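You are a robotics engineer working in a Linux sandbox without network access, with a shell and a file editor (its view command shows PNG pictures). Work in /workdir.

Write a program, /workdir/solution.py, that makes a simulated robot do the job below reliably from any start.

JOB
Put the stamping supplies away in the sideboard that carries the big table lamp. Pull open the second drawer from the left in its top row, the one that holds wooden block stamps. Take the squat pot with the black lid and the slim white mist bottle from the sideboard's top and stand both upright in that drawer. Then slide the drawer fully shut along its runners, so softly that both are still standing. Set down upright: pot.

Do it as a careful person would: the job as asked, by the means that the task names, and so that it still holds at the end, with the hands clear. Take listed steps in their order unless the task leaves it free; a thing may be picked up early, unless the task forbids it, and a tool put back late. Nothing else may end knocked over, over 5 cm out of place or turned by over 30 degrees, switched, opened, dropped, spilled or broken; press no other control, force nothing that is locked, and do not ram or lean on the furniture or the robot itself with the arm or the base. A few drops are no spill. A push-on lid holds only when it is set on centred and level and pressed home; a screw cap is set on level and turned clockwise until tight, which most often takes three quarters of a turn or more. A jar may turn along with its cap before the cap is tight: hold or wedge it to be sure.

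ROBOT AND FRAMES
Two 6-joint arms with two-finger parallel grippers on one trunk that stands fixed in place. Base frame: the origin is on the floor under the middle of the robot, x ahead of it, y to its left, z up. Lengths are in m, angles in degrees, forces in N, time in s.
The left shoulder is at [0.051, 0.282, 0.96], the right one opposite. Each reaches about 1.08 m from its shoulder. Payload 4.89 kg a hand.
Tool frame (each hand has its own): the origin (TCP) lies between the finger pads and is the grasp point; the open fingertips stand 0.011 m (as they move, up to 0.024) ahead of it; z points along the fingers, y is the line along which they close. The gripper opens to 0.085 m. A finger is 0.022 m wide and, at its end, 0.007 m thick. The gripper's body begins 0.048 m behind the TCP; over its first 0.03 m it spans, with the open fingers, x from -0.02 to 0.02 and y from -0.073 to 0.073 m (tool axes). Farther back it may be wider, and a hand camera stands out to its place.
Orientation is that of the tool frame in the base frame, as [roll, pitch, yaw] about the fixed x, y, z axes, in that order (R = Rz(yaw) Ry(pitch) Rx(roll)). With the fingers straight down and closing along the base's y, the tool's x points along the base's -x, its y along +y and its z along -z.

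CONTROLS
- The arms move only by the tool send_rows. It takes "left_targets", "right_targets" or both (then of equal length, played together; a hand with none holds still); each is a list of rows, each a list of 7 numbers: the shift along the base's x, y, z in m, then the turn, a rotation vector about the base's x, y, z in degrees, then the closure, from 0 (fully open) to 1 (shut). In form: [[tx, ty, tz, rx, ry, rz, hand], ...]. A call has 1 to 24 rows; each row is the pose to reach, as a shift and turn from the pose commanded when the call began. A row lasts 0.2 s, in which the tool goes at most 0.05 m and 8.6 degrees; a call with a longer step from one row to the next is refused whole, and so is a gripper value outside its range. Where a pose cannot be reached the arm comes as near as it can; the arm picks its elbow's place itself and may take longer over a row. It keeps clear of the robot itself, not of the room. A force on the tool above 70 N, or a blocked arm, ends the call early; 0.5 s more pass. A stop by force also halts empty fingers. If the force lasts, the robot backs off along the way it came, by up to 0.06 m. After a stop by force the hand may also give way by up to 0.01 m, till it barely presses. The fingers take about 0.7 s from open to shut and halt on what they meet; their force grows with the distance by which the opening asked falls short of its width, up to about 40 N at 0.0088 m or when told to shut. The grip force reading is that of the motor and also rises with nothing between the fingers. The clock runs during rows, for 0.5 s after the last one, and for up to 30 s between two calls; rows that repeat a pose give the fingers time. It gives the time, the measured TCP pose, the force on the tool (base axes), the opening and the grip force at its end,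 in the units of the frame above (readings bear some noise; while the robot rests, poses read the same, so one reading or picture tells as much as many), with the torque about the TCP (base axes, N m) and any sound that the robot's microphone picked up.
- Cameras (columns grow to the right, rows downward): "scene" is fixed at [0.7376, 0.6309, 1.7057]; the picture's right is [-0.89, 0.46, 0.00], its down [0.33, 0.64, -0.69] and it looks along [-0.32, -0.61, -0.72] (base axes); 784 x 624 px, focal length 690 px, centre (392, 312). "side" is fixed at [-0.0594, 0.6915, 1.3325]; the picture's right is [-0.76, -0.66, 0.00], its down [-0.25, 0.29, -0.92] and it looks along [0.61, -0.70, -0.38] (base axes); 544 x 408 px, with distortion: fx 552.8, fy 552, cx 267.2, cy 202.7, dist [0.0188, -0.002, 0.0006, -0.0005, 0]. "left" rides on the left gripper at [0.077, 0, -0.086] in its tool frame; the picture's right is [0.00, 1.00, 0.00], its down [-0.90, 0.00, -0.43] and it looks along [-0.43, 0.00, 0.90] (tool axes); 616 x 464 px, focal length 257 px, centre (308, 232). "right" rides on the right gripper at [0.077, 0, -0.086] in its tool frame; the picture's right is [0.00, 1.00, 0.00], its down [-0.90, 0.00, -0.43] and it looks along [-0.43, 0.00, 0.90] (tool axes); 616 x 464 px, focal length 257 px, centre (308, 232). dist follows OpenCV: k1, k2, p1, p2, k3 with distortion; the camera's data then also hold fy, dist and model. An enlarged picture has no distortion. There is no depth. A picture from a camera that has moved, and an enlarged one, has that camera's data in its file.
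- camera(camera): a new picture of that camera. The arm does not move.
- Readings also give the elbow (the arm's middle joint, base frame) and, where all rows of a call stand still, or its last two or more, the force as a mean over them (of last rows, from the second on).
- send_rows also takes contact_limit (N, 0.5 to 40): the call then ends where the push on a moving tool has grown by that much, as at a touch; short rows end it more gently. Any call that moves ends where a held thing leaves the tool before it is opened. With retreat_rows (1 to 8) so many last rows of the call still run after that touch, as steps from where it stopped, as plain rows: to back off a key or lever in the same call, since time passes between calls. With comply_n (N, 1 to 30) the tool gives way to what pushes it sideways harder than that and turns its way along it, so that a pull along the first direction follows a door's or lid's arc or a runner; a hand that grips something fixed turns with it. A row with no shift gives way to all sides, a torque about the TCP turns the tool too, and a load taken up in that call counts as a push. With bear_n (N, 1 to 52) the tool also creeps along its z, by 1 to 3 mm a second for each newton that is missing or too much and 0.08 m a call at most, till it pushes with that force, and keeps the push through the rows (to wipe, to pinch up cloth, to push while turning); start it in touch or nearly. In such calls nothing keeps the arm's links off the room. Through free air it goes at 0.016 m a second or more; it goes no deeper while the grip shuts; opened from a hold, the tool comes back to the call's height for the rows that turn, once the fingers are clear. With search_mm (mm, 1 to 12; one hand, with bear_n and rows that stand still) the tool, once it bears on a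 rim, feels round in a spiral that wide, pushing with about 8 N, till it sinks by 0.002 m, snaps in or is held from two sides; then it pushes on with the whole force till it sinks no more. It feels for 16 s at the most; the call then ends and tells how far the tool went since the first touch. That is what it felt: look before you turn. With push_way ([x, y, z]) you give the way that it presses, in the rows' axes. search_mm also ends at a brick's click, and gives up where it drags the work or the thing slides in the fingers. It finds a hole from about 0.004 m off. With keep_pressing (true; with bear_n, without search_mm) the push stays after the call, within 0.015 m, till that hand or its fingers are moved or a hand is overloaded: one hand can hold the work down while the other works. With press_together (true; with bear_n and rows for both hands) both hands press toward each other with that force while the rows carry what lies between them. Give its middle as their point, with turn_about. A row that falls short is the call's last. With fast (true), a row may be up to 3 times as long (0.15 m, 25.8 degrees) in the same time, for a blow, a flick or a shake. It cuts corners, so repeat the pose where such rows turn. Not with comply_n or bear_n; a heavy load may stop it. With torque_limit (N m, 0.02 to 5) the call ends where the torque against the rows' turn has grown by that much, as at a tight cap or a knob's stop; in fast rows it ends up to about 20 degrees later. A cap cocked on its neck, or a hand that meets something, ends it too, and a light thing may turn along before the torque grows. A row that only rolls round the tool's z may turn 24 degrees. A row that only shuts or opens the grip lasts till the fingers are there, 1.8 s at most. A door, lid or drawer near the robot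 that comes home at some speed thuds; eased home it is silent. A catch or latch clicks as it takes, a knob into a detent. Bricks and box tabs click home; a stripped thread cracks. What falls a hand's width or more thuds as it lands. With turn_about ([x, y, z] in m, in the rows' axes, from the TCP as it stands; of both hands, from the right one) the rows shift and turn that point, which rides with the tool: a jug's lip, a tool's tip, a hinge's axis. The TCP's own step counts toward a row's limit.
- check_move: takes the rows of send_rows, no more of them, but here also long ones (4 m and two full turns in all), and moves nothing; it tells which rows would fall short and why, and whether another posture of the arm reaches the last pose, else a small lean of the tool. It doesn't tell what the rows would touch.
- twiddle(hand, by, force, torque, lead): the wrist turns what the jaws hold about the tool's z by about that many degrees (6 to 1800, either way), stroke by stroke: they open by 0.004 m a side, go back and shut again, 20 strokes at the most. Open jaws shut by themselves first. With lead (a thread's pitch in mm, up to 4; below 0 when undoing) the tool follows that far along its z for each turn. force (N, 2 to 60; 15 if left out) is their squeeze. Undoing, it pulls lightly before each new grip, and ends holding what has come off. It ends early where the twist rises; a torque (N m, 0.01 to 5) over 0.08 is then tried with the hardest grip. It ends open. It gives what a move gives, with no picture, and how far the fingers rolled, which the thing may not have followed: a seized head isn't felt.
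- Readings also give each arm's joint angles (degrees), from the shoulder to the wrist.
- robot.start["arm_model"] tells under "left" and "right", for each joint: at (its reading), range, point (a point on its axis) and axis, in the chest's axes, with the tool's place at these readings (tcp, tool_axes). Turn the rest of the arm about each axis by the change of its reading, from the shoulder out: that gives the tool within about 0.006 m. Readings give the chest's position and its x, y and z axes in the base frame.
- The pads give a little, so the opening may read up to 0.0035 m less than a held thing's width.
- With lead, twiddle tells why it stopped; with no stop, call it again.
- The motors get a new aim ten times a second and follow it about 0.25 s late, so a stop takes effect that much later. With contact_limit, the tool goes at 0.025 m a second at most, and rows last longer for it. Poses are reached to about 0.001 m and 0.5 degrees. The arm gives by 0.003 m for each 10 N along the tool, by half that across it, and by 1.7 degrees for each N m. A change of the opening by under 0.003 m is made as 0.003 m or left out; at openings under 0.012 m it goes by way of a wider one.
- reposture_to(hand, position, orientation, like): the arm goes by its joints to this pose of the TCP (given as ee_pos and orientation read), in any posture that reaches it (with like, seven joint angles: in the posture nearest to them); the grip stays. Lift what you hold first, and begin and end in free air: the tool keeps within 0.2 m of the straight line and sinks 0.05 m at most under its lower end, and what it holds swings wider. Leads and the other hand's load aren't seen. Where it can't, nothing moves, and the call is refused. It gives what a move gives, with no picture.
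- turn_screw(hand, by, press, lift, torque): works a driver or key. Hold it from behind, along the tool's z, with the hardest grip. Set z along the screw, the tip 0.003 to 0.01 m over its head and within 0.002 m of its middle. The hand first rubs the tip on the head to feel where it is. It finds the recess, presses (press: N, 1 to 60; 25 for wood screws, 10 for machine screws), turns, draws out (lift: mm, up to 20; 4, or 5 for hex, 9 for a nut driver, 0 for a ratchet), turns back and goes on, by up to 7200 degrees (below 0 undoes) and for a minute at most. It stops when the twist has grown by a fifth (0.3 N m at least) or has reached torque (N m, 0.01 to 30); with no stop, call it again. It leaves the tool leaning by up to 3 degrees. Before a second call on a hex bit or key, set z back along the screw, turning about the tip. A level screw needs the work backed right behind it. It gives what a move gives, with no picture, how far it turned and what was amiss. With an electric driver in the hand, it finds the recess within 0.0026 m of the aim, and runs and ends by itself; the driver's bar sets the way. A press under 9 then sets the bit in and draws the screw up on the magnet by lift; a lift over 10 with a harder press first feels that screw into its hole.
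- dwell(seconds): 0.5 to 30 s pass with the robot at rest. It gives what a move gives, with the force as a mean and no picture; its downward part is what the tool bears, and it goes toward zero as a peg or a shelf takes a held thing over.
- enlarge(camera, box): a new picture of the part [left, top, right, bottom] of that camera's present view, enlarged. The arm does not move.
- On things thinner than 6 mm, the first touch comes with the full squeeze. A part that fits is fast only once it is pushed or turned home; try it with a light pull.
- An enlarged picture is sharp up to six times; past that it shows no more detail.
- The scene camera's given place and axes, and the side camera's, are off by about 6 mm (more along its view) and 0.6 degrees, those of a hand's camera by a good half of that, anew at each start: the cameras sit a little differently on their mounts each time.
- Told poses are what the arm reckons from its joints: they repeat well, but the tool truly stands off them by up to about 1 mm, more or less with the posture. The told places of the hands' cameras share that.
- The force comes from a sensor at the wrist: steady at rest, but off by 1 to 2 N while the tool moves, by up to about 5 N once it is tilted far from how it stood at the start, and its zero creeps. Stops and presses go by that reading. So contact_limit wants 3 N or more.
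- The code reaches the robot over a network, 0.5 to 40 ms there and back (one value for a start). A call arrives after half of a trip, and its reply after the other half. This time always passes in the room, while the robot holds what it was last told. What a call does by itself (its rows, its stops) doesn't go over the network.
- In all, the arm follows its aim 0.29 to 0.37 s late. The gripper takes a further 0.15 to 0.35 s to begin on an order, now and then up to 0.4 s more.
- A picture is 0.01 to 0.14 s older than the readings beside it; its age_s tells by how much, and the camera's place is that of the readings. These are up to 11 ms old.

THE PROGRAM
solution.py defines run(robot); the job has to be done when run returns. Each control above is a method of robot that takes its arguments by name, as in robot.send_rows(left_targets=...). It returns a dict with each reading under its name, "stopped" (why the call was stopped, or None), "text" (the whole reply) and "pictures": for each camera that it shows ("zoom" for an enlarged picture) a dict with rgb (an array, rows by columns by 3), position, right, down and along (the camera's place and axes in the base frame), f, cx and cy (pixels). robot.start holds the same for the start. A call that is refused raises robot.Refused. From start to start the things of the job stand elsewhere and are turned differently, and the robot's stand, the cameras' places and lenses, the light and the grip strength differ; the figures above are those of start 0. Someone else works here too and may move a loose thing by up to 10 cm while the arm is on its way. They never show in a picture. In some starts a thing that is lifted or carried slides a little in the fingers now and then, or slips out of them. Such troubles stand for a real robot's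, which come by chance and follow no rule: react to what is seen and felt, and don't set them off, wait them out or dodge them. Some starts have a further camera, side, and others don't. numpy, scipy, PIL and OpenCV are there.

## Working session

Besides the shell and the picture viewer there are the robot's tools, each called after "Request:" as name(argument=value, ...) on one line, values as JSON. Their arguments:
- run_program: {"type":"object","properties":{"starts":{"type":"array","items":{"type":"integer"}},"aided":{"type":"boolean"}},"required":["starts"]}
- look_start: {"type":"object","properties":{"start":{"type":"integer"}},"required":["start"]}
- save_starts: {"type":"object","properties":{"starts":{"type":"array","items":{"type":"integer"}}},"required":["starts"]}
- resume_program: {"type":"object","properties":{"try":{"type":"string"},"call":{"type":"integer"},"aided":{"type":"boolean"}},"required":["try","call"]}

Start 0 reads:
t: 0.0
left_ee_pos: [0.499, 0.2567, 1.1961]
left_orientation: [179.9, 0.0, 179.9]
left_force: [0.0, 0.0, 0.0]
left_moment: [0.0, 0.0, 0.0]
left_width: 0.0851
left_grasp_force: 0.0
left_joint angles: [3.8, -5.3, 0.0, 87.2, 81.9, 90.1, 3.8]
left_elbow: [0.0209, 0.4161, 1.3829]
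right_ee_pos: [0.4611, -0.1107, 1.2177]
right_orientation: [180.0, 0.0, -180.0]
right_force: [0.0, 0.0, 0.0]
right_moment: [0.0, 0.0, 0.0]
right_width: 0.0851
right_grasp_force: 0.0
right_joint angles: [22.3, 0.5, 0.0, 78.5, 79.0, 90.0, 22.3]
right_elbow: [0.061, -0.412, 1.3852]
chest position: [-0.0, -0.0002, 0.9602]
chest axes: [[1.0, -0.0002, 0.0], [0.0002, 1.0, 0.0], [0.0, 0.0, 1.0]]
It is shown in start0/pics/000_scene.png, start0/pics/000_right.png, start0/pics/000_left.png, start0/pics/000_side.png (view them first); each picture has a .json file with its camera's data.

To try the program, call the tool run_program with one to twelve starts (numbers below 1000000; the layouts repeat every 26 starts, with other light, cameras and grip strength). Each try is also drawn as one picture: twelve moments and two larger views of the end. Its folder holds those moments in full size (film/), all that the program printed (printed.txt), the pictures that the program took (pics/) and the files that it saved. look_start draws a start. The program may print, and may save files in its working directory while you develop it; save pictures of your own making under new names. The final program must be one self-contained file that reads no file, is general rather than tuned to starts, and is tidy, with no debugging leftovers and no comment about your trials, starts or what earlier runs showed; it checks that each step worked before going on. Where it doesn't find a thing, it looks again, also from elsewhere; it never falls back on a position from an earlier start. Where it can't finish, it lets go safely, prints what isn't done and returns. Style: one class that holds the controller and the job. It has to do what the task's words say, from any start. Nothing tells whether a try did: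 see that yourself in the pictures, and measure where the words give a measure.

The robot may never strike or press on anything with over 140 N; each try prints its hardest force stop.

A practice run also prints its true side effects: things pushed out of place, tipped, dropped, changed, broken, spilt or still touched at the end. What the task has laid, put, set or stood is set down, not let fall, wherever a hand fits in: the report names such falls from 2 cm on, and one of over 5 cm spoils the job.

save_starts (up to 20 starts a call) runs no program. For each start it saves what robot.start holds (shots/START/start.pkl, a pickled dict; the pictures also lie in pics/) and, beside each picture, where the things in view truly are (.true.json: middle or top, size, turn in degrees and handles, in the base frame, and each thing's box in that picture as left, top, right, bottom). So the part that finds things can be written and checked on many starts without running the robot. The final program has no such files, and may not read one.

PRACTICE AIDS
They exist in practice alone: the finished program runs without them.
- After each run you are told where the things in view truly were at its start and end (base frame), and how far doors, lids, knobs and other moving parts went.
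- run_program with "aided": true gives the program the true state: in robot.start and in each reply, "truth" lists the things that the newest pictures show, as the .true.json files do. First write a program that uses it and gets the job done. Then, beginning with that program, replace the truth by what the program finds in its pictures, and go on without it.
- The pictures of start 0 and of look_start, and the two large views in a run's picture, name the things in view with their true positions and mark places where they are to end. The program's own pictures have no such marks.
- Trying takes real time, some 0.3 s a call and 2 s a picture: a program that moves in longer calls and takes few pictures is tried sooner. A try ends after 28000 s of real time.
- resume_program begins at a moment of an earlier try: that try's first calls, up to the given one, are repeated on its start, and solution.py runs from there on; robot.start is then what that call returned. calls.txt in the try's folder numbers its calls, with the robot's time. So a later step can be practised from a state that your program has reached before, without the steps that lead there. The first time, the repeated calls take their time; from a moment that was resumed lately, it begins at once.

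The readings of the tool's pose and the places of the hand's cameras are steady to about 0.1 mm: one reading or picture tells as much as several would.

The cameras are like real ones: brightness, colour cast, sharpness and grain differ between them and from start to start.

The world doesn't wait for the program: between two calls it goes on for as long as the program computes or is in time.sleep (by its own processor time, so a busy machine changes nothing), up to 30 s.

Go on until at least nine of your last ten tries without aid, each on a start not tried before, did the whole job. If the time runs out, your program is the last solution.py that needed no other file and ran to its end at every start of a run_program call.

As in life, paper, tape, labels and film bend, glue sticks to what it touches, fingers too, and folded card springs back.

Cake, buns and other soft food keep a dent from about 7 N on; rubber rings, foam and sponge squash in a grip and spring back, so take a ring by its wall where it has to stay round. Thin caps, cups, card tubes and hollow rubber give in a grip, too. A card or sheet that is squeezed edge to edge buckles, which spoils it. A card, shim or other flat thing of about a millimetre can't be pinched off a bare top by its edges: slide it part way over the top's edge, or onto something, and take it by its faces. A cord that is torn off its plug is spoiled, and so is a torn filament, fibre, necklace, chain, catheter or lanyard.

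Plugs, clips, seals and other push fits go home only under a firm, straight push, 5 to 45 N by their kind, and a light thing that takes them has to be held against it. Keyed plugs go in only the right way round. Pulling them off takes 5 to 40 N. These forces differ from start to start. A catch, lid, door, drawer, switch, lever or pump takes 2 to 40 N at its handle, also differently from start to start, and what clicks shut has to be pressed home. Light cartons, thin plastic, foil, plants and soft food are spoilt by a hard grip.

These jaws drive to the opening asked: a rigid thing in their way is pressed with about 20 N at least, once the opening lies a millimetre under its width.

```bash
cd /workdir; ls -laR . | head -60; for f in start0/pics/*.json; do echo $f; cat $f; echo; done; nproc; free -g; python3 -V; pip list 2>/dev/null
```

```text
.:
total 16
drwxr-xr-x  4 agent agent 4096 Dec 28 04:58 .
drwxr-xr-x 22 root  root  4096 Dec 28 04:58 ..
drwxr-xr-x  2 agent agent 4096 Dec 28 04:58 pics
drwxr-xr-x  3 agent agent 4096 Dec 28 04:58 start0

./pics:
total 8
drwxr-xr-x 2 agent agent 4096 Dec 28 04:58 .
drwxr-xr-x 4 agent agent 4096 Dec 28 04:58 ..

./start0:
total 12
drwxr-xr-x 3 agent agent 4096 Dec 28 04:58 .
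drwxr-xr-x 4 agent agent 4096 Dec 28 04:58 ..
drwxr-xr-x 2 agent agent 4096 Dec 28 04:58 pics

./start0/pics:
total 1704
drwxr-xr-x 2 agent agent   4096 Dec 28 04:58 .
drwxr-xr-x 3 agent agent   4096 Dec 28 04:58 ..
-rw-r--r-- 1 agent agent    195 Jan  1  1970 000_left.json
-rw-r--r-- 1 agent agent 363860 Jan  1  1970 000_left.png
-rw-r--r-- 1 agent agent    195 Jan  1  1970 000_right.json
-rw-r--r-- 1 agent agent 392381 Jan  1  1970 000_right.png
-rw-r--r-- 1 agent agent    197 Jan  1  1970 000_scene.json
-rw-r--r-- 1 agent agent 651915 Jan  1  1970 000_scene.png
-rw-r--r-- 1 agent agent    277 Jan  1  1970 000_side.json
-rw-r--r-- 1 agent agent 303903 Jan  1  1970 000_side.png
start0/pics/000_left.json
{"position": [0.4212, 0.2569, 1.2817], "right": [0.0011, 1.0, 0.0019], "down": [0.9025, -0.0018, 0.4307], "along": [0.4307, 0.0012, -0.9025], "f": 256.7, "cx": 308.0, "cy": 232.0, "age_s": 0.038}
start0/pics/000_right.json
{"position": [0.3847, -0.1104, 1.3037], "right": [0.0006, 1.0, -0.0], "down": [0.9024, -0.0006, 0.4308], "along": [0.4308, -0.0003, -0.9024], "f": 256.7, "cx": 308.0, "cy": 232.0, "age_s": 0.039}
start0/pics/000_scene.json
{"position": [0.7376, 0.6309, 1.7057], "right": [-0.8875, 0.4608, 0.0], "down": [0.3337, 0.6428, -0.6895], "along": [-0.3177, -0.612, -0.7243], "f": 689.8, "cx": 392.0, "cy": 312.0, "age_s": 0.034}
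start0/pics/000_side.json
{"position": [-0.0594, 0.6915, 1.3325], "right": [-0.7556, -0.655, 0.0], "down": [-0.2495, 0.2878, -0.9246], "along": [0.6056, -0.6987, -0.3809], "f": 552.8, "cx": 267.2, "cy": 202.7, "fy": 552.0, "dist": [0.0188, -0.002, 0.0006, -0.0005, 0], "model": "radial", "age_s": 0.045}
2
               total        used        free      shared  buff/cache   available
Mem:               3           0           3           0           0           3
Swap:              0           0           0
Python 3.13.15
```

View /workdir/start0/pics/000_scene.png

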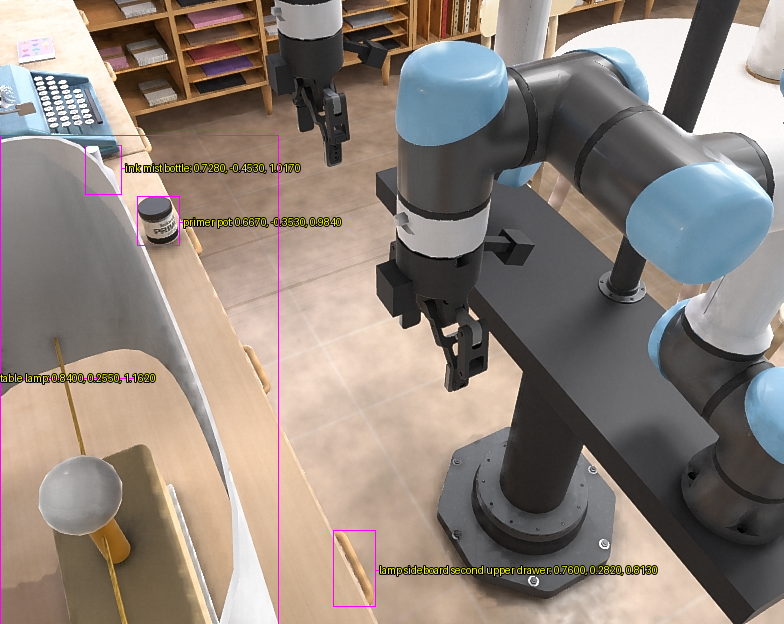

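View /workdir/start0/pics/000_right.png

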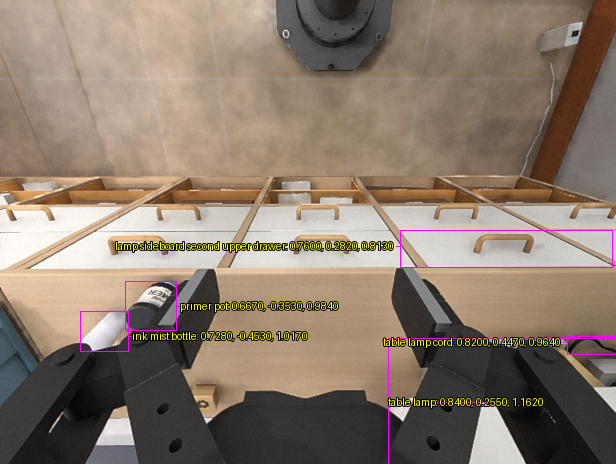

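View /workdir/start0/pics/000_left.png

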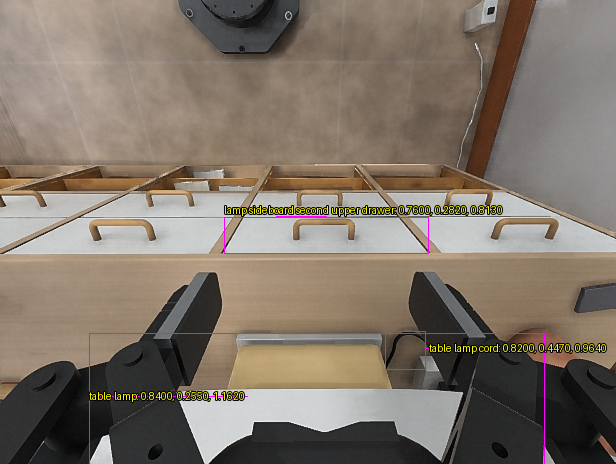

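View /workdir/start0/pics/000_side.png

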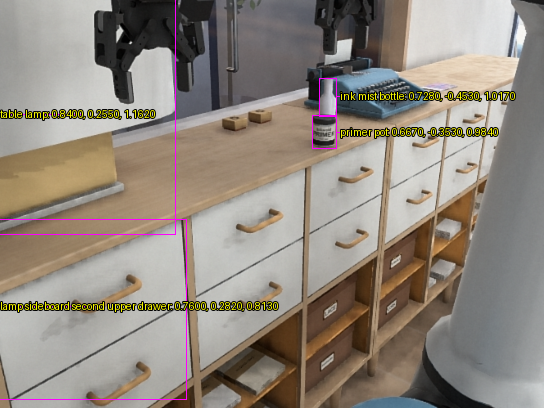

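Request:
save_starts(starts=[0,1,2,3,4,5,6,7,8,9,10,11,12])

```text
shots/0: start.pkl, pics/000_scene.true.json, pics/000_right.true.json, pics/000_left.true.json, pics/000_side.true.json
shots/1: start.pkl, pics/000_scene.true.json, pics/000_right.true.json, pics/000_left.true.json, pics/000_side.true.json
shots/2: start.pkl, pics/000_scene.true.json, pics/000_right.true.json, pics/000_left.true.json, pics/000_side.true.json
shots/3: start.pkl, pics/000_scene.true.json, pics/000_right.true.json, pics/000_left.true.json, pics/000_side.true.json
shots/4: start.pkl, pics/000_scene.true.json, pics/000_right.true.json, pics/000_left.true.json, pics/000_side.true.json
shots/5: start.pkl, pics/000_scene.true.json, pics/000_right.true.json, pics/000_left.true.json, pics/000_side.true.json
shots/6: start.pkl, pics/000_scene.true.json, pics/000_right.true.json, pics/000_left.true.json, pics/000_side.true.json
shots/7: start.pkl, pics/000_scene.true.json, pics/000_right.true.json, pics/000_left.true.json, pics/000_side.true.json
shots/8: start.pkl, pics/000_scene.true.json, pics/000_right.true.json, pics/000_left.true.json, pics/000_side.true.json
shots/9: start.pkl, pics/000_scene.true.json, pics/000_right.true.json, pics/000_left.true.json, pics/000_side.true.json
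shots/10: start.pkl, pics/000_scene.true.json, pics/000_right.true.json, pics/000_left.true.json, pics/000_side.true.json
shots/11: start.pkl, pics/000_scene.true.json, pics/000_right.true.json, pics/000_left.true.json, pics/000_side.true.json
shots/12: start.pkl, pics/000_scene.true.json, pics/000_right.true.json, pics/000_left.true.json, pics/000_side.true.json
```

```bash
cd /workdir; ls shots/0 shots/0/pics; for f in shots/0/pics/*.true.json; do echo $f; cat $f; echo; done; python3 -c "
import pickle
s=pickle.load(open('shots/0/start.pkl','rb'))
for k,v in s.items():
    if k=='pictures':
        for c,p in v.items(): print(c,{a:(b if a!='rgb' else b.shape) for a,b in p.items()})
    else: print(k,':',v)
"; python3 -c "
import numpy,scipy,cv2,PIL;print(numpy.__version__,scipy.__version__,cv2.__version__,PIL.__version__)"; python3 -c "import matplotlib" ; python3 -c "import sklearn"
```

```text
shots/0:
pics
start.pkl

shots/0/pics:
000_left.json
000_left.png
000_left.true.json
000_right.json
000_right.png
000_right.true.json
000_scene.json
000_scene.png
000_scene.true.json
000_side.json
000_side.png
000_side.true.json
shots/0/pics/000_left.true.json
{"time_s": 0.0, "things": [{"name": "lamp sideboard second upper drawer", "centre": [0.76, 0.282, 0.813], "handles": [[0.608, 0.282, 0.86]], "moves": "slides", "axis": [-1.0, 0.0, 0.0], "now": 0.0, "shut_open": [0.0, 0.26], "box": [224, 217, 428, 253]}, {"name": "primer pot", "centre": [0.667, -0.353, 0.984], "size": [0.054, 0.051, 0.068], "yaw": -145.0, "tilt": 0, "foot_top_z": [0.95, 1.018]}, {"name": "ink mist bottle", "centre": [0.728, -0.453, 1.017], "size": [0.042, 0.042, 0.135], "yaw": -138.0, "tilt": 0, "foot_top_z": [0.95, 1.085]}, {"name": "table lamp", "centre": [0.84, 0.255, 1.162], "size": [0.52, 0.23, 0.425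], "yaw": -90.0, "tilt": 0, "foot_top_z": [0.95, 1.375], "box": [89, 333, 544, 464]}, {"name": "table lamp cord", "centre": [0.82, 0.447, 0.964], "corners": [[0.85, 0.5, 0.996], [0.821, 0.505, 0.964], [0.779, 0.42, 0.953], [0.86, 0.376, 0.97]], "top_z": 1.003, "box": [385, 331, 425, 369]}]}
shots/0/pics/000_right.true.json
{"time_s": 0.0, "things": [{"name": "lamp sideboard second upper drawer", "centre": [0.76, 0.282, 0.813], "handles": [[0.608, 0.282, 0.86]], "moves": "slides", "axis": [-1.0, 0.0, 0.0], "now": 0.0, "shut_open": [0.0, 0.26], "box": [400, 230, 612, 267]}, {"name": "primer pot", "centre": [0.667, -0.353, 0.984], "size": [0.054, 0.051, 0.068], "yaw": -145.0, "tilt": 0, "foot_top_z": [0.95, 1.018], "box": [125, 281, 176, 330]}, {"name": "ink mist bottle", "centre": [0.728, -0.453, 1.017], "size": [0.042, 0.042, 0.135], "yaw": -138.0, "tilt": 0, "foot_top_z": [0.95, 1.085], "box": [80, 311, 128, 351]}, {"name": "table lamp", "centre": [0.84, 0.255, 1.162], "size": [0.52, 0.23, 0.425], "yaw": -90.0, "tilt": 0, "foot_top_z": [0.95, 1.375], "box": [388, 338, 616, 464]}, {"name": "table lamp cord", "centre": [0.82, 0.447, 0.964], "corners": [[0.85, 0.5, 0.996], [0.821, 0.505, 0.964], [0.779, 0.42, 0.953], [0.86, 0.376, 0.97]], "top_z": 1.003, "box": [567, 336, 616, 354]}]}
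shots/0/pics/000_scene.true.json
{"time_s": 0.0, "things": [{"name": "lamp sideboard second upper drawer", "centre": [0.76, 0.282, 0.813], "handles": [[0.608, 0.282, 0.86]], "moves": "slides", "axis": [-1.0, 0.0, 0.0], "now": 0.0, "shut_open": [0.0, 0.26], "box": [333, 530, 375, 606]}, {"name": "primer pot", "centre": [0.667, -0.353, 0.984], "size": [0.054, 0.051, 0.068], "yaw": -145.0, "tilt": 0, "foot_top_z": [0.95, 1.018], "box": [137, 196, 179, 245]}, {"name": "ink mist bottle", "centre": [0.728, -0.453, 1.017], "size": [0.042, 0.042, 0.135], "yaw": -138.0, "tilt": 0, "foot_top_z": [0.95, 1.085], "box": [85, 145, 121, 194]}, {"name": "table lamp", "centre": [0.84, 0.255, 1.162], "size": [0.52, 0.23, 0.425], "yaw": -90.0, "tilt": 0, "foot_top_z": [0.95, 1.375], "box": [0, 135, 278, 624]}, {"name": "table lamp cord", "centre": [0.82, 0.447, 0.964], "corners": [[0.85, 0.5, 0.996], [0.821, 0.505, 0.964], [0.779, 0.42, 0.953], [0.86, 0.376, 0.97]], "top_z": 1.003}]}
shots/0/pics/000_side.true.json
{"time_s": 0.0, "things": [{"name": "lamp sideboard second upper drawer", "centre": [0.76, 0.282, 0.813], "handles": [[0.608, 0.282, 0.86]], "moves": "slides", "axis": [-1.0, 0.0, 0.0], "now": 0.0, "shut_open": [0.0, 0.26], "box": [-13, 219, 186, 399]}, {"name": "primer pot", "centre": [0.667, -0.353, 0.984], "size": [0.054, 0.051, 0.068], "yaw": -145.0, "tilt": 0, "foot_top_z": [0.95, 1.018], "box": [312, 115, 336, 148]}, {"name": "ink mist bottle", "centre": [0.728, -0.453, 1.017], "size": [0.042, 0.042, 0.135], "yaw": -138.0, "tilt": 0, "foot_top_z": [0.95, 1.085], "box": [319, 78, 336, 116]}, {"name": "table lamp", "centre": [0.84, 0.255, 1.162], "size": [0.52, 0.23, 0.425], "yaw": -90.0, "tilt": 0, "foot_top_z": [0.95, 1.375], "box": [-13, -8, 175, 234]}, {"name": "table lamp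 cord", "centre": [0.82, 0.447, 0.964], "corners": [[0.85, 0.5, 0.996], [0.821, 0.505, 0.964], [0.779, 0.42, 0.953], [0.86, 0.376, 0.97]], "top_z": 1.003}]}
stopped : None
text : t: 0.0
left_ee_pos: [0.499, 0.2567, 1.1961]
left_orientation: [179.9, 0.0, 179.9]
left_force: [0.0, 0.0, 0.0]
left_moment: [0.0, 0.0, 0.0]
left_width: 0.0851
left_grasp_force: 0.0
left_joint angles: [3.8, -5.3, 0.0, 87.2, 81.9, 90.1, 3.8]
left_elbow: [0.0209, 0.4161, 1.3829]
right_ee_pos: [0.4611, -0.1107, 1.2177]
right_orientation: [180.0, 0.0, -180.0]
right_force: [0.0, 0.0, 0.0]
right_moment: [0.0, 0.0, 0.0]
right_width: 0.0851
right_grasp_force: 0.0
right_joint angles: [22.3, 0.5, 0.0, 78.5, 79.0, 90.0, 22.3]
right_elbow: [0.061, -0.412, 1.3852]
chest position: [-0.0, -0.0002, 0.9602]
chest axes: [[1.0, -0.0002, 0.0], [0.0002, 1.0, 0.0], [0.0, 0.0, 1.0]]
t : 0.0
left_ee_pos : [0.499, 0.2567, 1.1961]
left_orientation : [179.9, 0.0, 179.9]
left_force : [0.0, 0.0, 0.0]
left_moment : [0.0, 0.0, 0.0]
left_width : 0.0851
left_grasp_force : 0.0
left_joint angles : [3.8, -5.3, 0.0, 87.2, 81.9, 90.1, 3.8]
left_elbow : [0.0209, 0.4161, 1.3829]
right_ee_pos : [0.4611, -0.1107, 1.2177]
right_orientation : [180.0, 0.0, -180.0]
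right_force : [0.0, 0.0, 0.0]
right_moment : [0.0, 0.0, 0.0]
right_width : 0.0851
right_grasp_force : 0.0
right_joint angles : [22.3, 0.5, 0.0, 78.5, 79.0, 90.0, 22.3]
right_elbow : [0.061, -0.412, 1.3852]
chest position : [-0.0, -0.0002, 0.9602]
chest axes : [[1.0, -0.0002, 0.0], [0.0002, 1.0, 0.0], [0.0, 0.0, 1.0]]
scene {'position': array([0.7376, 0.6309, 1.7057]), 'right': array([-0.8875,  0.4608,  0.    ]), 'down': array([ 0.3337,  0.6428, -0.6895]), 'along': array([-0.3177, -0.612 , -0.7243]), 'f': 689.8, 'cx': 392.0, 'cy': 312.0, 'age_s': 0.034, 'rgb': (624, 784, 3)}
right {'position': array([ 0.3847, -0.1104,  1.3037]), 'right': array([ 6.e-04,  1.e+00, -0.e+00]), 'down': array([ 9.024e-01, -6.000e-04,  4.308e-01]), 'along': array([ 4.308e-01, -3.000e-04, -9.024e-01]), 'f': 256.7, 'cx': 308.0, 'cy': 232.0, 'age_s': 0.039, 'rgb': (464, 616, 3)}
left {'position': array([0.4212, 0.2569, 1.2817]), 'right': array([0.0011, 1.    , 0.0019]), 'down': array([ 0.9025, -0.0018,  0.4307]), 'along': array([ 0.4307,  0.0012, -0.9025]), 'f': 256.7, 'cx': 308.0, 'cy': 232.0, 'age_s': 0.038, 'rgb': (464, 616, 3)}
side {'position': array([-0.0594,  0.6915,  1.3325]), 'right': array([-0.7556, -0.655 ,  0.    ]), 'down': array([-0.2495,  0.2878, -0.9246]), 'along': array([ 0.6056, -0.6987, -0.3809]), 'f': 552.8, 'cx': 267.2, 'cy': 202.7, 'fy': 552.0, 'dist': array([ 0.0188, -0.002 ,  0.0006, -0.0005,  0.    ]), 'model': 'radial', 'age_s': 0.045, 'rgb': (408, 544, 3)}
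arm_model : {'left': {'at': [3.85, -5.29, 0.0, 87.23, 81.94, 90.13, 3.78], 'range': [[-170.0, 170.0], [-95.0, 112.0], [0.0, 0.0], [2.0, 164.0], [-66.0, 273.0], [-170.0, 170.0], [-175.0, 175.0]], 'point': [[0.06, 0.42, 0.0], [0.0507, 0.2823, 0.0], [0.0507, 0.2823, 0.0], [0.0205, 0.4156, 0.4232], [0.4077, 0.3896, 0.4781], [0.3992, 0.2629, 0.4781], [0.499, 0.2564, 0.3781]], 'axis': [[0.0, 0.0, -1.0], [0.0671, 0.9977, 0.0], [0.0, 0.0, 0.0], [0.0671, 0.9977, 0.0], [-0.0671, -0.9977, 0.0], [0.9977, -0.0671, -0.0001], [0.0, -0.0022, 1.0]], 'slides': [False, False, False, False, False, False, False], 'tcp': [0.499, 0.2567, 0.236], 'tool_axes': [[-1.0, 0.0012, 0.0], [0.0012, 1.0, 0.0022], [0.0, 0.0022, -1.0]]}, 'right': {'at': [22.3, 0.51, 0.0, 78.5, 79.0, 89.99, 22.32], 'range': [[-170.0, 170.0], [-95.0, 112.0], [0.0, 0.0], [2.0, 164.0], [-66.0, 273.0], [-170.0, 170.0], [-175.0, 175.0]], 'point': [[0.06, -0.42, 0.0], [0.0076, -0.2923, 0.0], [0.0076, -0.2923, 0.0], [0.0608, -0.4121, 0.425], [0.4168, -0.2661, 0.4997], [0.3686, -0.1486, 0.4997], [0.4612, -0.1106, 0.3997]], 'axis': [[0.0, 0.0, 1.0], [-0.3795, 0.9252, 0.0], [0.0, 0.0, 0.0], [-0.3795, 0.9252, 0.0], [0.3795, -0.9252, 0.0], [-0.9252, -0.3795, 0.0001], [-0.0001, 0.0001, -1.0]], 'slides': [False, False, False, False, False, False, False], 'tcp': [0.4611, -0.1106, 0.2577], 'tool_axes': [[-1.0, 0.0003, 0.0001], [0.0003, 1.0, 0.0001], [-0.0001, 0.0001, -1.0]]}}
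2.3.5 1.16.1 4.12.0 12.3.0Traceback (most recent call last):
  File "<string>", line 1, in <module>
    import matplotlib
ModuleNotFoundError: No module named 'matplotlib'
Traceback (most recent call last):
  File "<string>", line 1, in <module>
    import sklearn
ModuleNotFoundError: No module named 'sklearn'
```

Request:
save_starts(starts=[13,14,15,16,17,18,19,20,21,22,23,24,25])

```text
shots/13: start.pkl, pics/000_scene.true.json, pics/000_right.true.json, pics/000_left.true.json, pics/000_side.true.json
shots/14: start.pkl, pics/000_scene.true.json, pics/000_right.true.json, pics/000_left.true.json, pics/000_side.true.json
shots/15: start.pkl, pics/000_scene.true.json, pics/000_right.true.json, pics/000_left.true.json, pics/000_side.true.json
shots/16: start.pkl, pics/000_scene.true.json, pics/000_right.true.json, pics/000_left.true.json, pics/000_side.true.json
shots/17: start.pkl, pics/000_scene.true.json, pics/000_right.true.json, pics/000_left.true.json, pics/000_side.true.json
shots/18: start.pkl, pics/000_scene.true.json, pics/000_right.true.json, pics/000_left.true.json, pics/000_side.true.json
shots/19: start.pkl, pics/000_scene.true.json, pics/000_right.true.json, pics/000_left.true.json, pics/000_side.true.json
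shots/20: start.pkl, pics/000_scene.true.json, pics/000_right.true.json, pics/000_left.true.json, pics/000_side.true.json
shots/21: start.pkl, pics/000_scene.true.json, pics/000_right.true.json, pics/000_left.true.json, pics/000_side.true.json
shots/22: start.pkl, pics/000_scene.true.json, pics/000_right.true.json, pics/000_left.true.json, pics/000_side.true.json
shots/23: start.pkl, pics/000_scene.true.json, pics/000_right.true.json, pics/000_left.true.json, pics/000_side.true.json
shots/24: start.pkl, pics/000_scene.true.json, pics/000_right.true.json, pics/000_left.true.json, pics/000_side.true.json
shots/25: start.pkl, pics/000_scene.true.json, pics/000_right.true.json, pics/000_left.true.json, pics/000_side.true.json
```

```bash
cd /workdir; cat > summ.py <<'E'
import json,glob,pickle,sys,os
for s in sorted(int(x) for x in os.listdir('shots')):
    st=pickle.load(open(f'shots/{s}/start.pkl','rb'))
    T={}
    for f in glob.glob(f'shots/{s}/pics/*.true.json'):
        for t in json.load(open(f))['things']: T[t['name']]=t
    print(s,list(st['pictures']),st['left_ee_pos'],st['right_ee_pos'],st['chest position'], st['pictures']['scene']['position'])
    for n,t in T.items():
        if 'cord' in n: continue
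        print('    ',n,t['centre'],t.get('handles',''),t.get('axis',''),t.get('shut_open',''),t.get('size',''),t.get('yaw',''),t.get('foot_top_z',''))
E
python3 summ.py
```

```text
0 ['scene', 'right', 'left', 'side'] [0.499, 0.2567, 1.1961] [0.4611, -0.1107, 1.2177] [-0.0, -0.0002, 0.9602] [0.7376 0.6309 1.7057]
     lamp sideboard second upper drawer [0.76, 0.282, 0.813] [[0.608, 0.282, 0.86]] [-1.0, 0.0, 0.0] [0.0, 0.26]   
     primer pot [0.667, -0.353, 0.984]    [0.054, 0.051, 0.068] -145.0 [0.95, 1.018]
     ink mist bottle [0.728, -0.453, 1.017]    [0.042, 0.042, 0.135] -138.0 [0.95, 1.085]
     table lamp [0.84, 0.255, 1.162]    [0.52, 0.23, 0.425] -90.0 [0.95, 1.375]
1 ['scene', 'right', 'left', 'side'] [0.5686, 0.3035, 1.1915] [0.4245, -0.211, 1.2708] [0.0, -0.0, 0.96] [-0.2255 -0.8074  1.928 ]
     lamp sideboard second upper drawer [0.76, 0.282, 0.813] [[0.608, 0.282, 0.86]] [-1.0, 0.0, 0.0] [0.0, 0.26]   
     primer pot [0.7, -0.571, 0.984]    [0.054, 0.051, 0.068] 89.0 [0.95, 1.018]
     ink mist bottle [0.873, -0.5, 1.017]    [0.042, 0.042, 0.135] -1.0 [0.95, 1.085]
     table lamp [0.84, 0.255, 1.162]    [0.52, 0.23, 0.425] -90.0 [0.95, 1.375]
2 ['scene', 'right', 'left', 'side'] [0.4115, 0.235, 1.2763] [0.44, -0.1771, 1.2319] [0.0001, -0.0001, 0.96] [-0.2306  0.8146  1.8025]
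     lamp sideboard second upper drawer [0.71, 0.282, 0.813] [[0.558, 0.282, 0.86]] [-1.0, 0.0, 0.0] [0.0, 0.26]   
     primer pot [0.756, -0.489, 0.984]    [0.054, 0.051, 0.068] -59.0 [0.95, 1.018]
     ink mist bottle [0.625, -0.555, 1.017]    [0.042, 0.042, 0.135] -135.0 [0.95, 1.085]
     table lamp [0.79, 0.255, 1.162]    [0.52, 0.23, 0.425] -90.0 [0.95, 1.375]
3 ['scene', 'right', 'left', 'side'] [0.4636, 0.3149, 1.202] [0.4617, -0.1072, 1.213] [-0.0, 0.0, 0.96] [ 0.0961 -0.5396  1.7686]
     lamp sideboard second upper drawer [0.66, 0.282, 0.813] [[0.508, 0.282, 0.86]] [-1.0, 0.0, 0.0] [0.0, 0.26]   
     primer pot [0.588, -0.439, 0.984]    [0.054, 0.051, 0.068] -39.0 [0.95, 1.018]
     ink mist bottle [0.704, -0.368, 1.017]    [0.042, 0.042, 0.135] -59.0 [0.95, 1.085]
     table lamp [0.74, 0.255, 1.162]    [0.52, 0.23, 0.425] -90.0 [0.95, 1.375]
     table lamp switch [0.739, 0.129, 1.01] [[0.738, 0.125, 1.01]] [0.0, 0.0, 1.0] [-12.0, 12.0]   
     lamp sideboard third upper drawer [0.66, -0.081, 0.813] [[0.508, -0.08, 0.86]] [-1.0, 0.0, 0.0] [0.0, 0.26]   
4 ['scene', 'right', 'left', 'side'] [0.54, 0.3784, 1.1866] [0.4528, -0.1418, 1.2033] [0.0001, -0.0, 0.9598] [-0.5278  0.8371  2.1679]
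     lamp sideboard second upper drawer [0.66, 0.282, 0.813] [[0.508, 0.282, 0.86]] [-1.0, 0.0, 0.0] [0.0, 0.26]   
     primer pot [0.634, -0.462, 0.984]    [0.054, 0.051, 0.068] -95.0 [0.95, 1.018]
     ink mist bottle [0.707, -0.274, 1.017]    [0.042, 0.042, 0.135] -76.0 [0.95, 1.085]
     table lamp [0.74, 0.255, 1.162]    [0.52, 0.23, 0.425] -90.0 [0.95, 1.375]
     table lamp plug [0.78, 0.5, 0.985]    [0.036, 0.04, 0.043] -90.0 [0.963, 1.006]
     clay ornament [0.71, 0.65, 1.036]    [0.088, 0.088, 0.172] -90.0 [0.95, 1.122]
     table lamp switch [0.739, 0.13, 1.01] [[0.738, 0.125, 1.01]] [0.0, 0.0, 1.0] [-12.0, 12.0]   
     flower block stamp [0.777, -0.28, 0.964]    [0.048, 0.048, 0.028] -90.0 [0.95, 0.978]
     slate paperweight [0.6, 0.73, 0.954]    [0.08, 0.05, 0.008] -80.0 [0.95, 0.958]
     lamp sideboard third upper drawer [0.66, -0.08, 0.813] [[0.508, -0.08, 0.86]] [-1.0, 0.0, 0.0] [0.0, 0.26]   
5 ['scene', 'right', 'left', 'side'] [0.5474, 0.3066, 1.189] [0.4641, -0.0973, 1.2068] [0.0, 0.0002, 0.96] [-0.0608  0.5826  1.6512]
     lamp sideboard second upper drawer [0.76, 0.282, 0.813] [[0.608, 0.282, 0.86]] [-1.0, 0.0, 0.0] [0.0, 0.26]   
     primer pot [0.792, -0.205, 0.984]    [0.054, 0.051, 0.068] 86.0 [0.95, 1.018]
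     ink mist bottle [0.924, -0.493, 1.017]    [0.042, 0.042, 0.135] 141.0 [0.95, 1.085]
     table lamp [0.84, 0.255, 1.162]    [0.52, 0.23, 0.425] -90.0 [0.95, 1.375]
     table lamp switch [0.839, 0.129, 1.01] [[0.838, 0.125, 1.01]] [0.0, 0.0, 1.0] [-12.0, 12.0]   
     table lamp plug [0.88, 0.5, 0.985]    [0.036, 0.04, 0.043] -90.0 [0.963, 1.006]
6 ['scene', 'right', 'left', 'side'] [0.479, 0.2911, 1.2562] [0.3765, -0.0932, 1.2512] [0.0001, -0.0001, 0.9599] [ 0.7999 -0.7926  2.1406]
     lamp sideboard second upper drawer [0.71, 0.282, 0.813] [[0.558, 0.282, 0.86]] [-1.0, 0.0, 0.0] [0.0, 0.26]   
     primer pot [0.622, -0.149, 0.984]    [0.054, 0.051, 0.068] -167.0 [0.95, 1.018]
     ink mist bottle [0.936, -0.391, 1.017]    [0.042, 0.042, 0.135] -62.0 [0.95, 1.085]
     table lamp [0.79, 0.255, 1.162]    [0.52, 0.23, 0.425] -90.0 [0.95, 1.375]
     table lamp switch [0.789, 0.13, 1.01] [[0.788, 0.125, 1.01]] [0.0, 0.0, 1.0] [-12.0, 12.0]   
7 ['scene', 'right', 'left', 'side'] [0.484, 0.2831, 1.1968] [0.3811, -0.0731, 1.2663] [-0.0001, -0.0001, 0.9601] [ 0.0483 -1.2176  2.1177]
     lamp sideboard second upper drawer [0.71, 0.282, 0.813] [[0.558, 0.282, 0.86]] [-1.0, 0.0, 0.0] [0.0, 0.26]   
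     primer pot [0.682, -0.102, 0.984]    [0.054, 0.051, 0.068] 4.0 [0.95, 1.018]
     ink mist bottle [0.622, -0.382, 1.017]    [0.042, 0.042, 0.135] 128.0 [0.95, 1.085]
     table lamp [0.79, 0.255, 1.162]    [0.52, 0.23, 0.425] -90.0 [0.95, 1.375]
     table lamp switch [0.789, 0.13, 1.01] [[0.788, 0.125, 1.01]] [0.0, 0.0, 1.0] [-12.0, 12.0]   
8 ['scene', 'right', 'left', 'side'] [0.4869, 0.2782, 1.2346] [0.4575, -0.1233, 1.2215] [-0.0, -0.0001, 0.96] [ 0.8066 -1.0065  1.8766]
     lamp sideboard second upper drawer [0.71, 0.282, 0.813] [[0.558, 0.282, 0.86]] [-1.0, 0.0, 0.0] [0.0, 0.26]   
     primer pot [0.893, -0.334, 0.984]    [0.054, 0.051, 0.068] 120.0 [0.95, 1.018]
     ink mist bottle [0.744, -0.421, 1.017]    [0.042, 0.042, 0.135] 38.0 [0.95, 1.085]
     table lamp [0.79, 0.255, 1.162]    [0.52, 0.23, 0.425] -90.0 [0.95, 1.375]
9 ['scene', 'right', 'left', 'side'] [0.5717, 0.3601, 1.1967] [0.3817, -0.0702, 1.2163] [0.0001, 0.0001, 0.9598] [ 0.0058 -0.7263  1.5423]
     lamp sideboard second upper drawer [0.71, 0.282, 0.813] [[0.558, 0.282, 0.86]] [-1.0, 0.0, 0.0] [0.0, 0.26]   
     primer pot [0.638, -0.47, 0.984]    [0.054, 0.051, 0.068] -142.0 [0.95, 1.018]
     ink mist bottle [0.746, -0.082, 1.017]    [0.042, 0.042, 0.135] -82.0 [0.95, 1.085]
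     table lamp [0.79, 0.255, 1.162]    [0.52, 0.23, 0.425] -90.0 [0.95, 1.375]
     table lamp plug [0.83, 0.5, 0.985]    [0.036, 0.04, 0.043] -90.0 [0.963, 1.006]
     table lamp switch [0.789, 0.129, 1.01] [[0.788, 0.125, 1.01]] [0.0, 0.0, 1.0] [-12.0, 12.0]   
     clay ornament [0.76, 0.65, 1.036]    [0.088, 0.088, 0.172] -90.0 [0.95, 1.122]
     slate paperweight [0.65, 0.73, 0.954]    [0.08, 0.05, 0.008] -80.0 [0.95, 0.958]
10 ['scene', 'right', 'left', 'side'] [0.457, 0.3254, 1.1895] [0.4648, -0.0957, 1.2113] [-0.0, -0.0, 0.9598] [ 0.4514 -0.7433  1.4953]
     lamp sideboard second upper drawer [0.71, 0.332, 0.813] [[0.558, 0.332, 0.86]] [-1.0, 0.0, 0.0] [0.0, 0.26]   
     primer pot [0.799, -0.245, 0.984]    [0.054, 0.051, 0.068] 158.0 [0.95, 1.018]
     ink mist bottle [0.724, -0.124, 1.017]    [0.042, 0.042, 0.135] -94.0 [0.95, 1.085]
     table lamp [0.79, 0.305, 1.162]    [0.52, 0.23, 0.425] -90.0 [0.95, 1.375]
     table lamp switch [0.789, 0.179, 1.01] [[0.788, 0.175, 1.01]] [0.0, 0.0, 1.0] [-12.0, 12.0]   
11 ['scene', 'right', 'left', 'side'] [0.5231, 0.3317, 1.1944] [0.5364, -0.1627, 1.1786] [0.0, 0.0, 0.9601] [ 0.1142 -0.8395  2.0933]
     lamp sideboard second upper drawer [0.71, 0.282, 0.813] [[0.558, 0.282, 0.86]] [-1.0, 0.0, 0.0] [0.0, 0.26]   
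     primer pot [0.75, -0.116, 0.984]    [0.054, 0.051, 0.068] -118.0 [0.95, 1.018]
     ink mist bottle [0.833, -0.466, 1.017]    [0.042, 0.042, 0.135] 37.0 [0.95, 1.085]
     table lamp [0.79, 0.255, 1.162]    [0.52, 0.23, 0.425] -90.0 [0.95, 1.375]
     table lamp switch [0.789, 0.129, 1.01] [[0.788, 0.125, 1.01]] [0.0, 0.0, 1.0] [-12.0, 12.0]   
     flower block stamp [0.88, -0.058, 0.964]    [0.048, 0.048, 0.028] -90.0 [0.95, 0.978]
     lamp sideboard third upper drawer [0.71, -0.081, 0.813] [[0.558, -0.08, 0.86]] [-1.0, 0.0, 0.0] [0.0, 0.26]   
     clay ornament [0.76, 0.65, 1.036]    [0.088, 0.088, 0.172] -90.0 [0.95, 1.122]
12 ['scene', 'right', 'left', 'side'] [0.5195, 0.29, 1.1766] [0.5119, -0.229, 1.1817] [0.0002, 0.0001, 0.9601] [ 0.0632 -0.5089  1.8394]
     lamp sideboard second upper drawer [0.66, 0.232, 0.813] [[0.508, 0.232, 0.86]] [-1.0, 0.0, 0.0] [0.0, 0.26]   
     primer pot [0.585, -0.409, 0.984]    [0.054, 0.051, 0.068] 75.0 [0.95, 1.018]
     ink mist bottle [0.872, -0.403, 1.017]    [0.042, 0.042, 0.135] -101.0 [0.95, 1.085]
     table lamp [0.74, 0.205, 1.162]    [0.52, 0.23, 0.425] -90.0 [0.95, 1.375]
     table lamp switch [0.739, 0.079, 1.01] [[0.738, 0.075, 1.01]] [0.0, 0.0, 1.0] [-12.0, 12.0]   
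     flower block stamp [0.83, -0.149, 0.964]    [0.048, 0.048, 0.028] -90.0 [0.95, 0.978]
     clay ornament [0.71, 0.6, 1.036]    [0.088, 0.088, 0.172] -90.0 [0.95, 1.122]
     lamp sideboard third upper drawer [0.66, -0.131, 0.813] [[0.508, -0.13, 0.86]] [-1.0, 0.0, 0.0] [0.0, 0.26]   
13 ['scene', 'right', 'left', 'side'] [0.5017, 0.25, 1.1749] [0.4532, -0.1417, 1.2203] [0.0001, 0.0002, 0.9598] [ 0.4491 -0.9044  1.6317]
     lamp sideboard second upper drawer [0.71, 0.282, 0.813] [[0.558, 0.282, 0.86]] [-1.0, 0.0, 0.0] [0.0, 0.26]   
     primer pot [0.757, -0.54, 0.984]    [0.054, 0.051, 0.068] -12.0 [0.95, 1.018]
     ink mist bottle [0.609, -0.528, 1.017]    [0.042, 0.042, 0.135] 126.0 [0.95, 1.085]
     table lamp [0.79, 0.255, 1.162]    [0.52, 0.23, 0.425] -90.0 [0.95, 1.375]
     table lamp switch [0.789, 0.129, 1.01] [[0.788, 0.125, 1.01]] [0.0, 0.0, 1.0] [-12.0, 12.0]   
14 ['scene', 'right', 'left', 'side'] [0.4776, 0.2933, 1.245] [0.5124, -0.2266, 1.1803] [0.0001, -0.0001, 0.96] [0.4237 0.7635 1.7224]
     lamp sideboard second upper drawer [0.76, 0.282, 0.813] [[0.608, 0.282, 0.86]] [-1.0, 0.0, 0.0] [0.0, 0.26]   
     primer pot [0.688, -0.383, 0.984]    [0.054, 0.051, 0.068] 4.0 [0.95, 1.018]
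     ink mist bottle [0.942, -0.551, 1.017]    [0.042, 0.042, 0.135] 59.0 [0.95, 1.085]
     table lamp [0.84, 0.255, 1.162]    [0.52, 0.23, 0.425] -90.0 [0.95, 1.375]
15 ['scene', 'right', 'left', 'side'] [0.351, 0.1657, 1.278] [0.534, -0.1706, 1.1814] [0.0001, 0.0001, 0.96] [0.0857 0.6903 2.1003]
     lamp sideboard second upper drawer [0.71, 0.282, 0.813] [[0.558, 0.282, 0.86]] [-1.0, 0.0, 0.0] [0.0, 0.26]   
     primer pot [0.702, -0.158, 0.984]    [0.054, 0.051, 0.068] 151.0 [0.95, 1.018]
     ink mist bottle [0.616, -0.557, 1.017]    [0.042, 0.042, 0.135] 85.0 [0.95, 1.085]
     flower block stamp [0.88, -0.349, 0.964]    [0.048, 0.048, 0.028] -90.0 [0.95, 0.978]
     lamp sideboard third upper drawer [0.71, -0.08, 0.813] [[0.558, -0.08, 0.86]] [-1.0, 0.0, 0.0] [0.0, 0.26]   
     table lamp switch [0.789, 0.13, 1.01] [[0.788, 0.125, 1.01]] [0.0, 0.0, 1.0] [-12.0, 12.0]   
16 ['scene', 'right', 'left', 'side'] [0.4512, 0.1454, 1.2004] [0.5108, -0.2296, 1.1974] [-0.0, -0.0001, 0.9602] [ 0.4765 -0.8732  1.5857]
     lamp sideboard second upper drawer [0.66, 0.232, 0.813] [[0.508, 0.232, 0.86]] [-1.0, 0.0, 0.0] [0.0, 0.26]   
     primer pot [0.662, -0.5, 0.984]    [0.054, 0.051, 0.068] -34.0 [0.95, 1.018]
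     ink mist bottle [0.752, -0.402, 1.017]    [0.042, 0.042, 0.135] 175.0 [0.95, 1.085]
     table lamp [0.74, 0.205, 1.162]    [0.52, 0.23, 0.425] -90.0 [0.95, 1.375]
     table lamp switch [0.739, 0.079, 1.01] [[0.738, 0.075, 1.01]] [0.0, 0.0, 1.0] [-12.0, 12.0]   
     flower block stamp [0.83, -0.354, 0.964]    [0.048, 0.048, 0.028] -90.0 [0.95, 0.978]
     lamp sideboard third upper drawer [0.66, -0.131, 0.813] [[0.508, -0.13, 0.86]] [-1.0, 0.0, 0.0] [0.0, 0.26]   
17 ['scene', 'right', 'left', 'side'] [0.4502, 0.3338, 1.2183] [0.3834, -0.0603, 1.226] [-0.0001, -0.0001, 0.9602] [ 0.0347 -0.8643  1.5357]
     lamp sideboard second upper drawer [0.71, 0.332, 0.813] [[0.558, 0.332, 0.86]] [-1.0, 0.0, 0.0] [0.0, 0.26]   
     primer pot [0.612, -0.193, 0.984]    [0.054, 0.051, 0.068] -94.0 [0.95, 1.018]
     ink mist bottle [0.784, -0.539, 1.017]    [0.042, 0.042, 0.135] -125.0 [0.95, 1.085]
     table lamp [0.79, 0.305, 1.162]    [0.52, 0.23, 0.425] -90.0 [0.95, 1.375]
     table lamp switch [0.789, 0.179, 1.01] [[0.788, 0.175, 1.01]] [0.0, 0.0, 1.0] [-12.0, 12.0]   
18 ['scene', 'right', 'left', 'side'] [0.4325, 0.1953, 1.2382] [0.3644, -0.1307, 1.256] [0.0, -0.0, 0.96] [-0.245  -0.7102  2.0819]
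     lamp sideboard second upper drawer [0.71, 0.232, 0.813] [[0.558, 0.232, 0.86]] [-1.0, 0.0, 0.0] [0.0, 0.26]   
     primer pot [0.795, -0.61, 0.984]    [0.054, 0.051, 0.068] 159.0 [0.95, 1.018]
     ink mist bottle [0.729, -0.462, 1.017]    [0.042, 0.042, 0.135] 141.0 [0.95, 1.085]
     table lamp [0.79, 0.205, 1.162]    [0.52, 0.23, 0.425] -90.0 [0.95, 1.375]
     table lamp switch [0.789, 0.08, 1.01] [[0.788, 0.075, 1.01]] [0.0, 0.0, 1.0] [-12.0, 12.0]   
19 ['scene', 'right', 'left', 'side'] [0.398, 0.2567, 1.2729] [0.4354, -0.188, 1.2544] [0.0001, 0.0001, 0.96] [ 0.523  -0.959   1.6057]
     lamp sideboard second upper drawer [0.71, 0.282, 0.813] [[0.558, 0.282, 0.86]] [-1.0, 0.0, 0.0] [0.0, 0.26]   
     primer pot [0.609, -0.298, 0.984]    [0.054, 0.051, 0.068] -64.0 [0.95, 1.018]
     ink mist bottle [0.81, -0.545, 1.017]    [0.042, 0.042, 0.135] -155.0 [0.95, 1.085]
     table lamp [0.79, 0.255, 1.162]    [0.52, 0.23, 0.425] -90.0 [0.95, 1.375]
20 ['scene', 'right', 'left', 'side'] [0.5265, 0.1932, 1.1869] [0.547, -0.2405, 1.1749] [0.0001, -0.0001, 0.9601] [ 0.1838 -0.9685  1.5227]
     lamp sideboard second upper drawer [0.71, 0.232, 0.813] [[0.558, 0.232, 0.86]] [-1.0, 0.0, 0.0] [0.0, 0.26]   
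     primer pot [0.637, -0.607, 0.984]    [0.054, 0.051, 0.068] 72.0 [0.95, 1.018]
     ink mist bottle [0.7, -0.365, 1.017]    [0.042, 0.042, 0.135] 116.0 [0.95, 1.085]
     table lamp [0.79, 0.205, 1.162]    [0.52, 0.23, 0.425] -90.0 [0.95, 1.375]
     table lamp switch [0.789, 0.079, 1.01] [[0.788, 0.075, 1.01]] [0.0, 0.0, 1.0] [-12.0, 12.0]   
     flower block stamp [0.88, -0.446, 0.964]    [0.048, 0.048, 0.028] -90.0 [0.95, 0.978]
     lamp sideboard third upper drawer [0.71, -0.131, 0.813] [[0.558, -0.13, 0.86]] [-1.0, 0.0, 0.0] [0.0, 0.26]   
21 ['scene', 'right', 'left', 'side'] [0.5102, 0.2319, 1.2097] [0.446, -0.1609, 1.2455] [-0.0, 0.0001, 0.96] [ 0.0325 -0.5731  1.7871]
     lamp sideboard second upper drawer [0.71, 0.232, 0.813] [[0.558, 0.232, 0.86]] [-1.0, 0.0, 0.0] [0.0, 0.26]   
     primer pot [0.756, -0.33, 0.984]    [0.054, 0.051, 0.068] 122.0 [0.95, 1.018]
     ink mist bottle [0.778, -0.536, 1.017]    [0.042, 0.042, 0.135] -6.0 [0.95, 1.085]
     table lamp [0.79, 0.205, 1.162]    [0.52, 0.23, 0.425] -90.0 [0.95, 1.375]
22 ['scene', 'right', 'left', 'side'] [0.4791, 0.2913, 1.21] [0.3608, -0.142, 1.2682] [-0.0001, -0.0, 0.96] [0.6624 0.541  1.8107]
     lamp sideboard second upper drawer [0.76, 0.282, 0.813] [[0.608, 0.282, 0.86]] [-1.0, 0.0, 0.0] [0.0, 0.26]   
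     primer pot [0.681, -0.322, 0.984]    [0.054, 0.051, 0.068] -160.0 [0.95, 1.018]
     ink mist bottle [0.687, -0.45, 1.017]    [0.042, 0.042, 0.135] 153.0 [0.95, 1.085]
     table lamp [0.84, 0.255, 1.162]    [0.52, 0.23, 0.425] -90.0 [0.95, 1.375]
     table lamp switch [0.839, 0.13, 1.01] [[0.838, 0.125, 1.01]] [0.0, 0.0, 1.0] [-12.0, 12.0]   
23 ['scene', 'right', 'left', 'side'] [0.5315, 0.3909, 1.2067] [0.3659, -0.1292, 1.2651] [0.0001, 0.0, 0.96] [0.0175 0.6001 1.5568]
     lamp sideboard second upper drawer [0.76, 0.282, 0.813] [[0.608, 0.282, 0.86]] [-1.0, 0.0, 0.0] [0.0, 0.26]   
     primer pot [0.708, -0.304, 0.984]    [0.054, 0.051, 0.068] -56.0 [0.95, 1.018]
     ink mist bottle [0.801, -0.296, 1.017]    [0.042, 0.042, 0.135] 146.0 [0.95, 1.085]
     table lamp [0.84, 0.255, 1.162]    [0.52, 0.23, 0.425] -90.0 [0.95, 1.375]
     clay ornament [0.81, 0.65, 1.036]    [0.088, 0.088, 0.172] -90.0 [0.95, 1.122]
     table lamp plug [0.88, 0.5, 0.985]    [0.036, 0.04, 0.043] -90.0 [0.963, 1.006]
     table lamp switch [0.839, 0.13, 1.01] [[0.838, 0.125, 1.01]] [0.0, 0.0, 1.0] [-12.0, 12.0]   
24 ['scene', 'right', 'left', 'side'] [0.4658, 0.3124, 1.2408] [0.4727, -0.0398, 1.1511] [-0.0001, 0.0, 0.9601] [-0.1146  0.6435  1.9567]
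     lamp sideboard second upper drawer [0.76, 0.282, 0.813] [[0.608, 0.282, 0.86]] [-1.0, 0.0, 0.0] [0.0, 0.26]   
     primer pot [0.673, -0.142, 0.984]    [0.054, 0.051, 0.068] -110.0 [0.95, 1.018]
     ink mist bottle [0.823, -0.129, 1.017]    [0.042, 0.042, 0.135] -101.0 [0.95, 1.085]
     table lamp [0.84, 0.255, 1.162]    [0.52, 0.23, 0.425] -90.0 [0.95, 1.375]
     table lamp switch [0.839, 0.129, 1.01] [[0.838, 0.125, 1.01]] [0.0, 0.0, 1.0] [-12.0, 12.0]   
     lamp sideboard third upper drawer [0.76, -0.081, 0.813] [[0.608, -0.08, 0.86]] [-1.0, 0.0, 0.0] [0.0, 0.26]   
25 ['scene', 'right', 'left', 'side'] [0.5067, 0.2391, 1.2214] [0.5254, -0.1949, 1.1919] [0.0001, -0.0001, 0.96] [ 0.135  -0.8588  1.569 ]
     lamp sideboard second upper drawer [0.71, 0.232, 0.813] [[0.558, 0.232, 0.86]] [-1.0, 0.0, 0.0] [0.0, 0.26]   
     primer pot [0.623, -0.463, 0.984]    [0.054, 0.051, 0.068] -101.0 [0.95, 1.018]
     ink mist bottle [0.716, -0.558, 1.017]    [0.042, 0.042, 0.135] -72.0 [0.95, 1.085]
     table lamp [0.79, 0.205, 1.162]    [0.52, 0.23, 0.425] -90.0 [0.95, 1.375]
     table lamp switch [0.789, 0.079, 1.01] [[0.788, 0.075, 1.01]] [0.0, 0.0, 1.0] [-12.0, 12.0]   
     flower block stamp [0.88, -0.115, 0.964]    [0.048, 0.048, 0.028] -90.0 [0.95, 0.978]
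     lamp sideboard third upper drawer [0.71, -0.131, 0.813] [[0.558, -0.13, 0.86]] [-1.0, 0.0, 0.0] [0.0, 0.26]   
```

```bash
cd /workdir; mkdir -p v; cat > mont.py <<'E'
import sys,cv2,numpy as np
def mont(files,out,cols,w=None,labels=None):
    ims=[cv2.imread(f) if isinstance(f,str) else f for f in files]
    if w is None: w=ims[0].shape[1]
    h=int(w*ims[0].shape[0]/ims[0].shape[1])
    rows=(len(ims)+cols-1)//cols
    M=np.zeros((rows*h,cols*w,3),np.uint8)
    for i,im in enumerate(ims):
        s=min(w/im.shape[1],h/im.shape[0])
        im=cv2.resize(im,(int(im.shape[1]*s),int(im.shape[0]*s)),interpolation=cv2.INTER_AREA if s<1 else cv2.INTER_CUBIC)
        l=labels[i] if labels else (files[i][-30:] if isinstance(files[i],str) else '')
        cv2.putText(im,l,(3,14),0,0.45,(0,0,255),1)
        M[i//cols*h:i//cols*h+im.shape[0],i%cols*w:i%cols*w+im.shape[1]]=im
    cv2.imwrite(out,M)
if __name__=='__main__':
    mont(sys.argv[4:],sys.argv[1],int(sys.argv[2]),int(sys.argv[3]))
E
python3 mont.py v/a.png 3 560 $(for i in 1 2 3 4 5 6 9 10 11; do echo shots/$i/pics/000_scene.png; done)
python3 mont.py v/b.png 3 544 $(for i in 1 2 3 4 5 6 9 10 11; do echo shots/$i/pics/000_side.png; done)
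```

```text
(no output)
```

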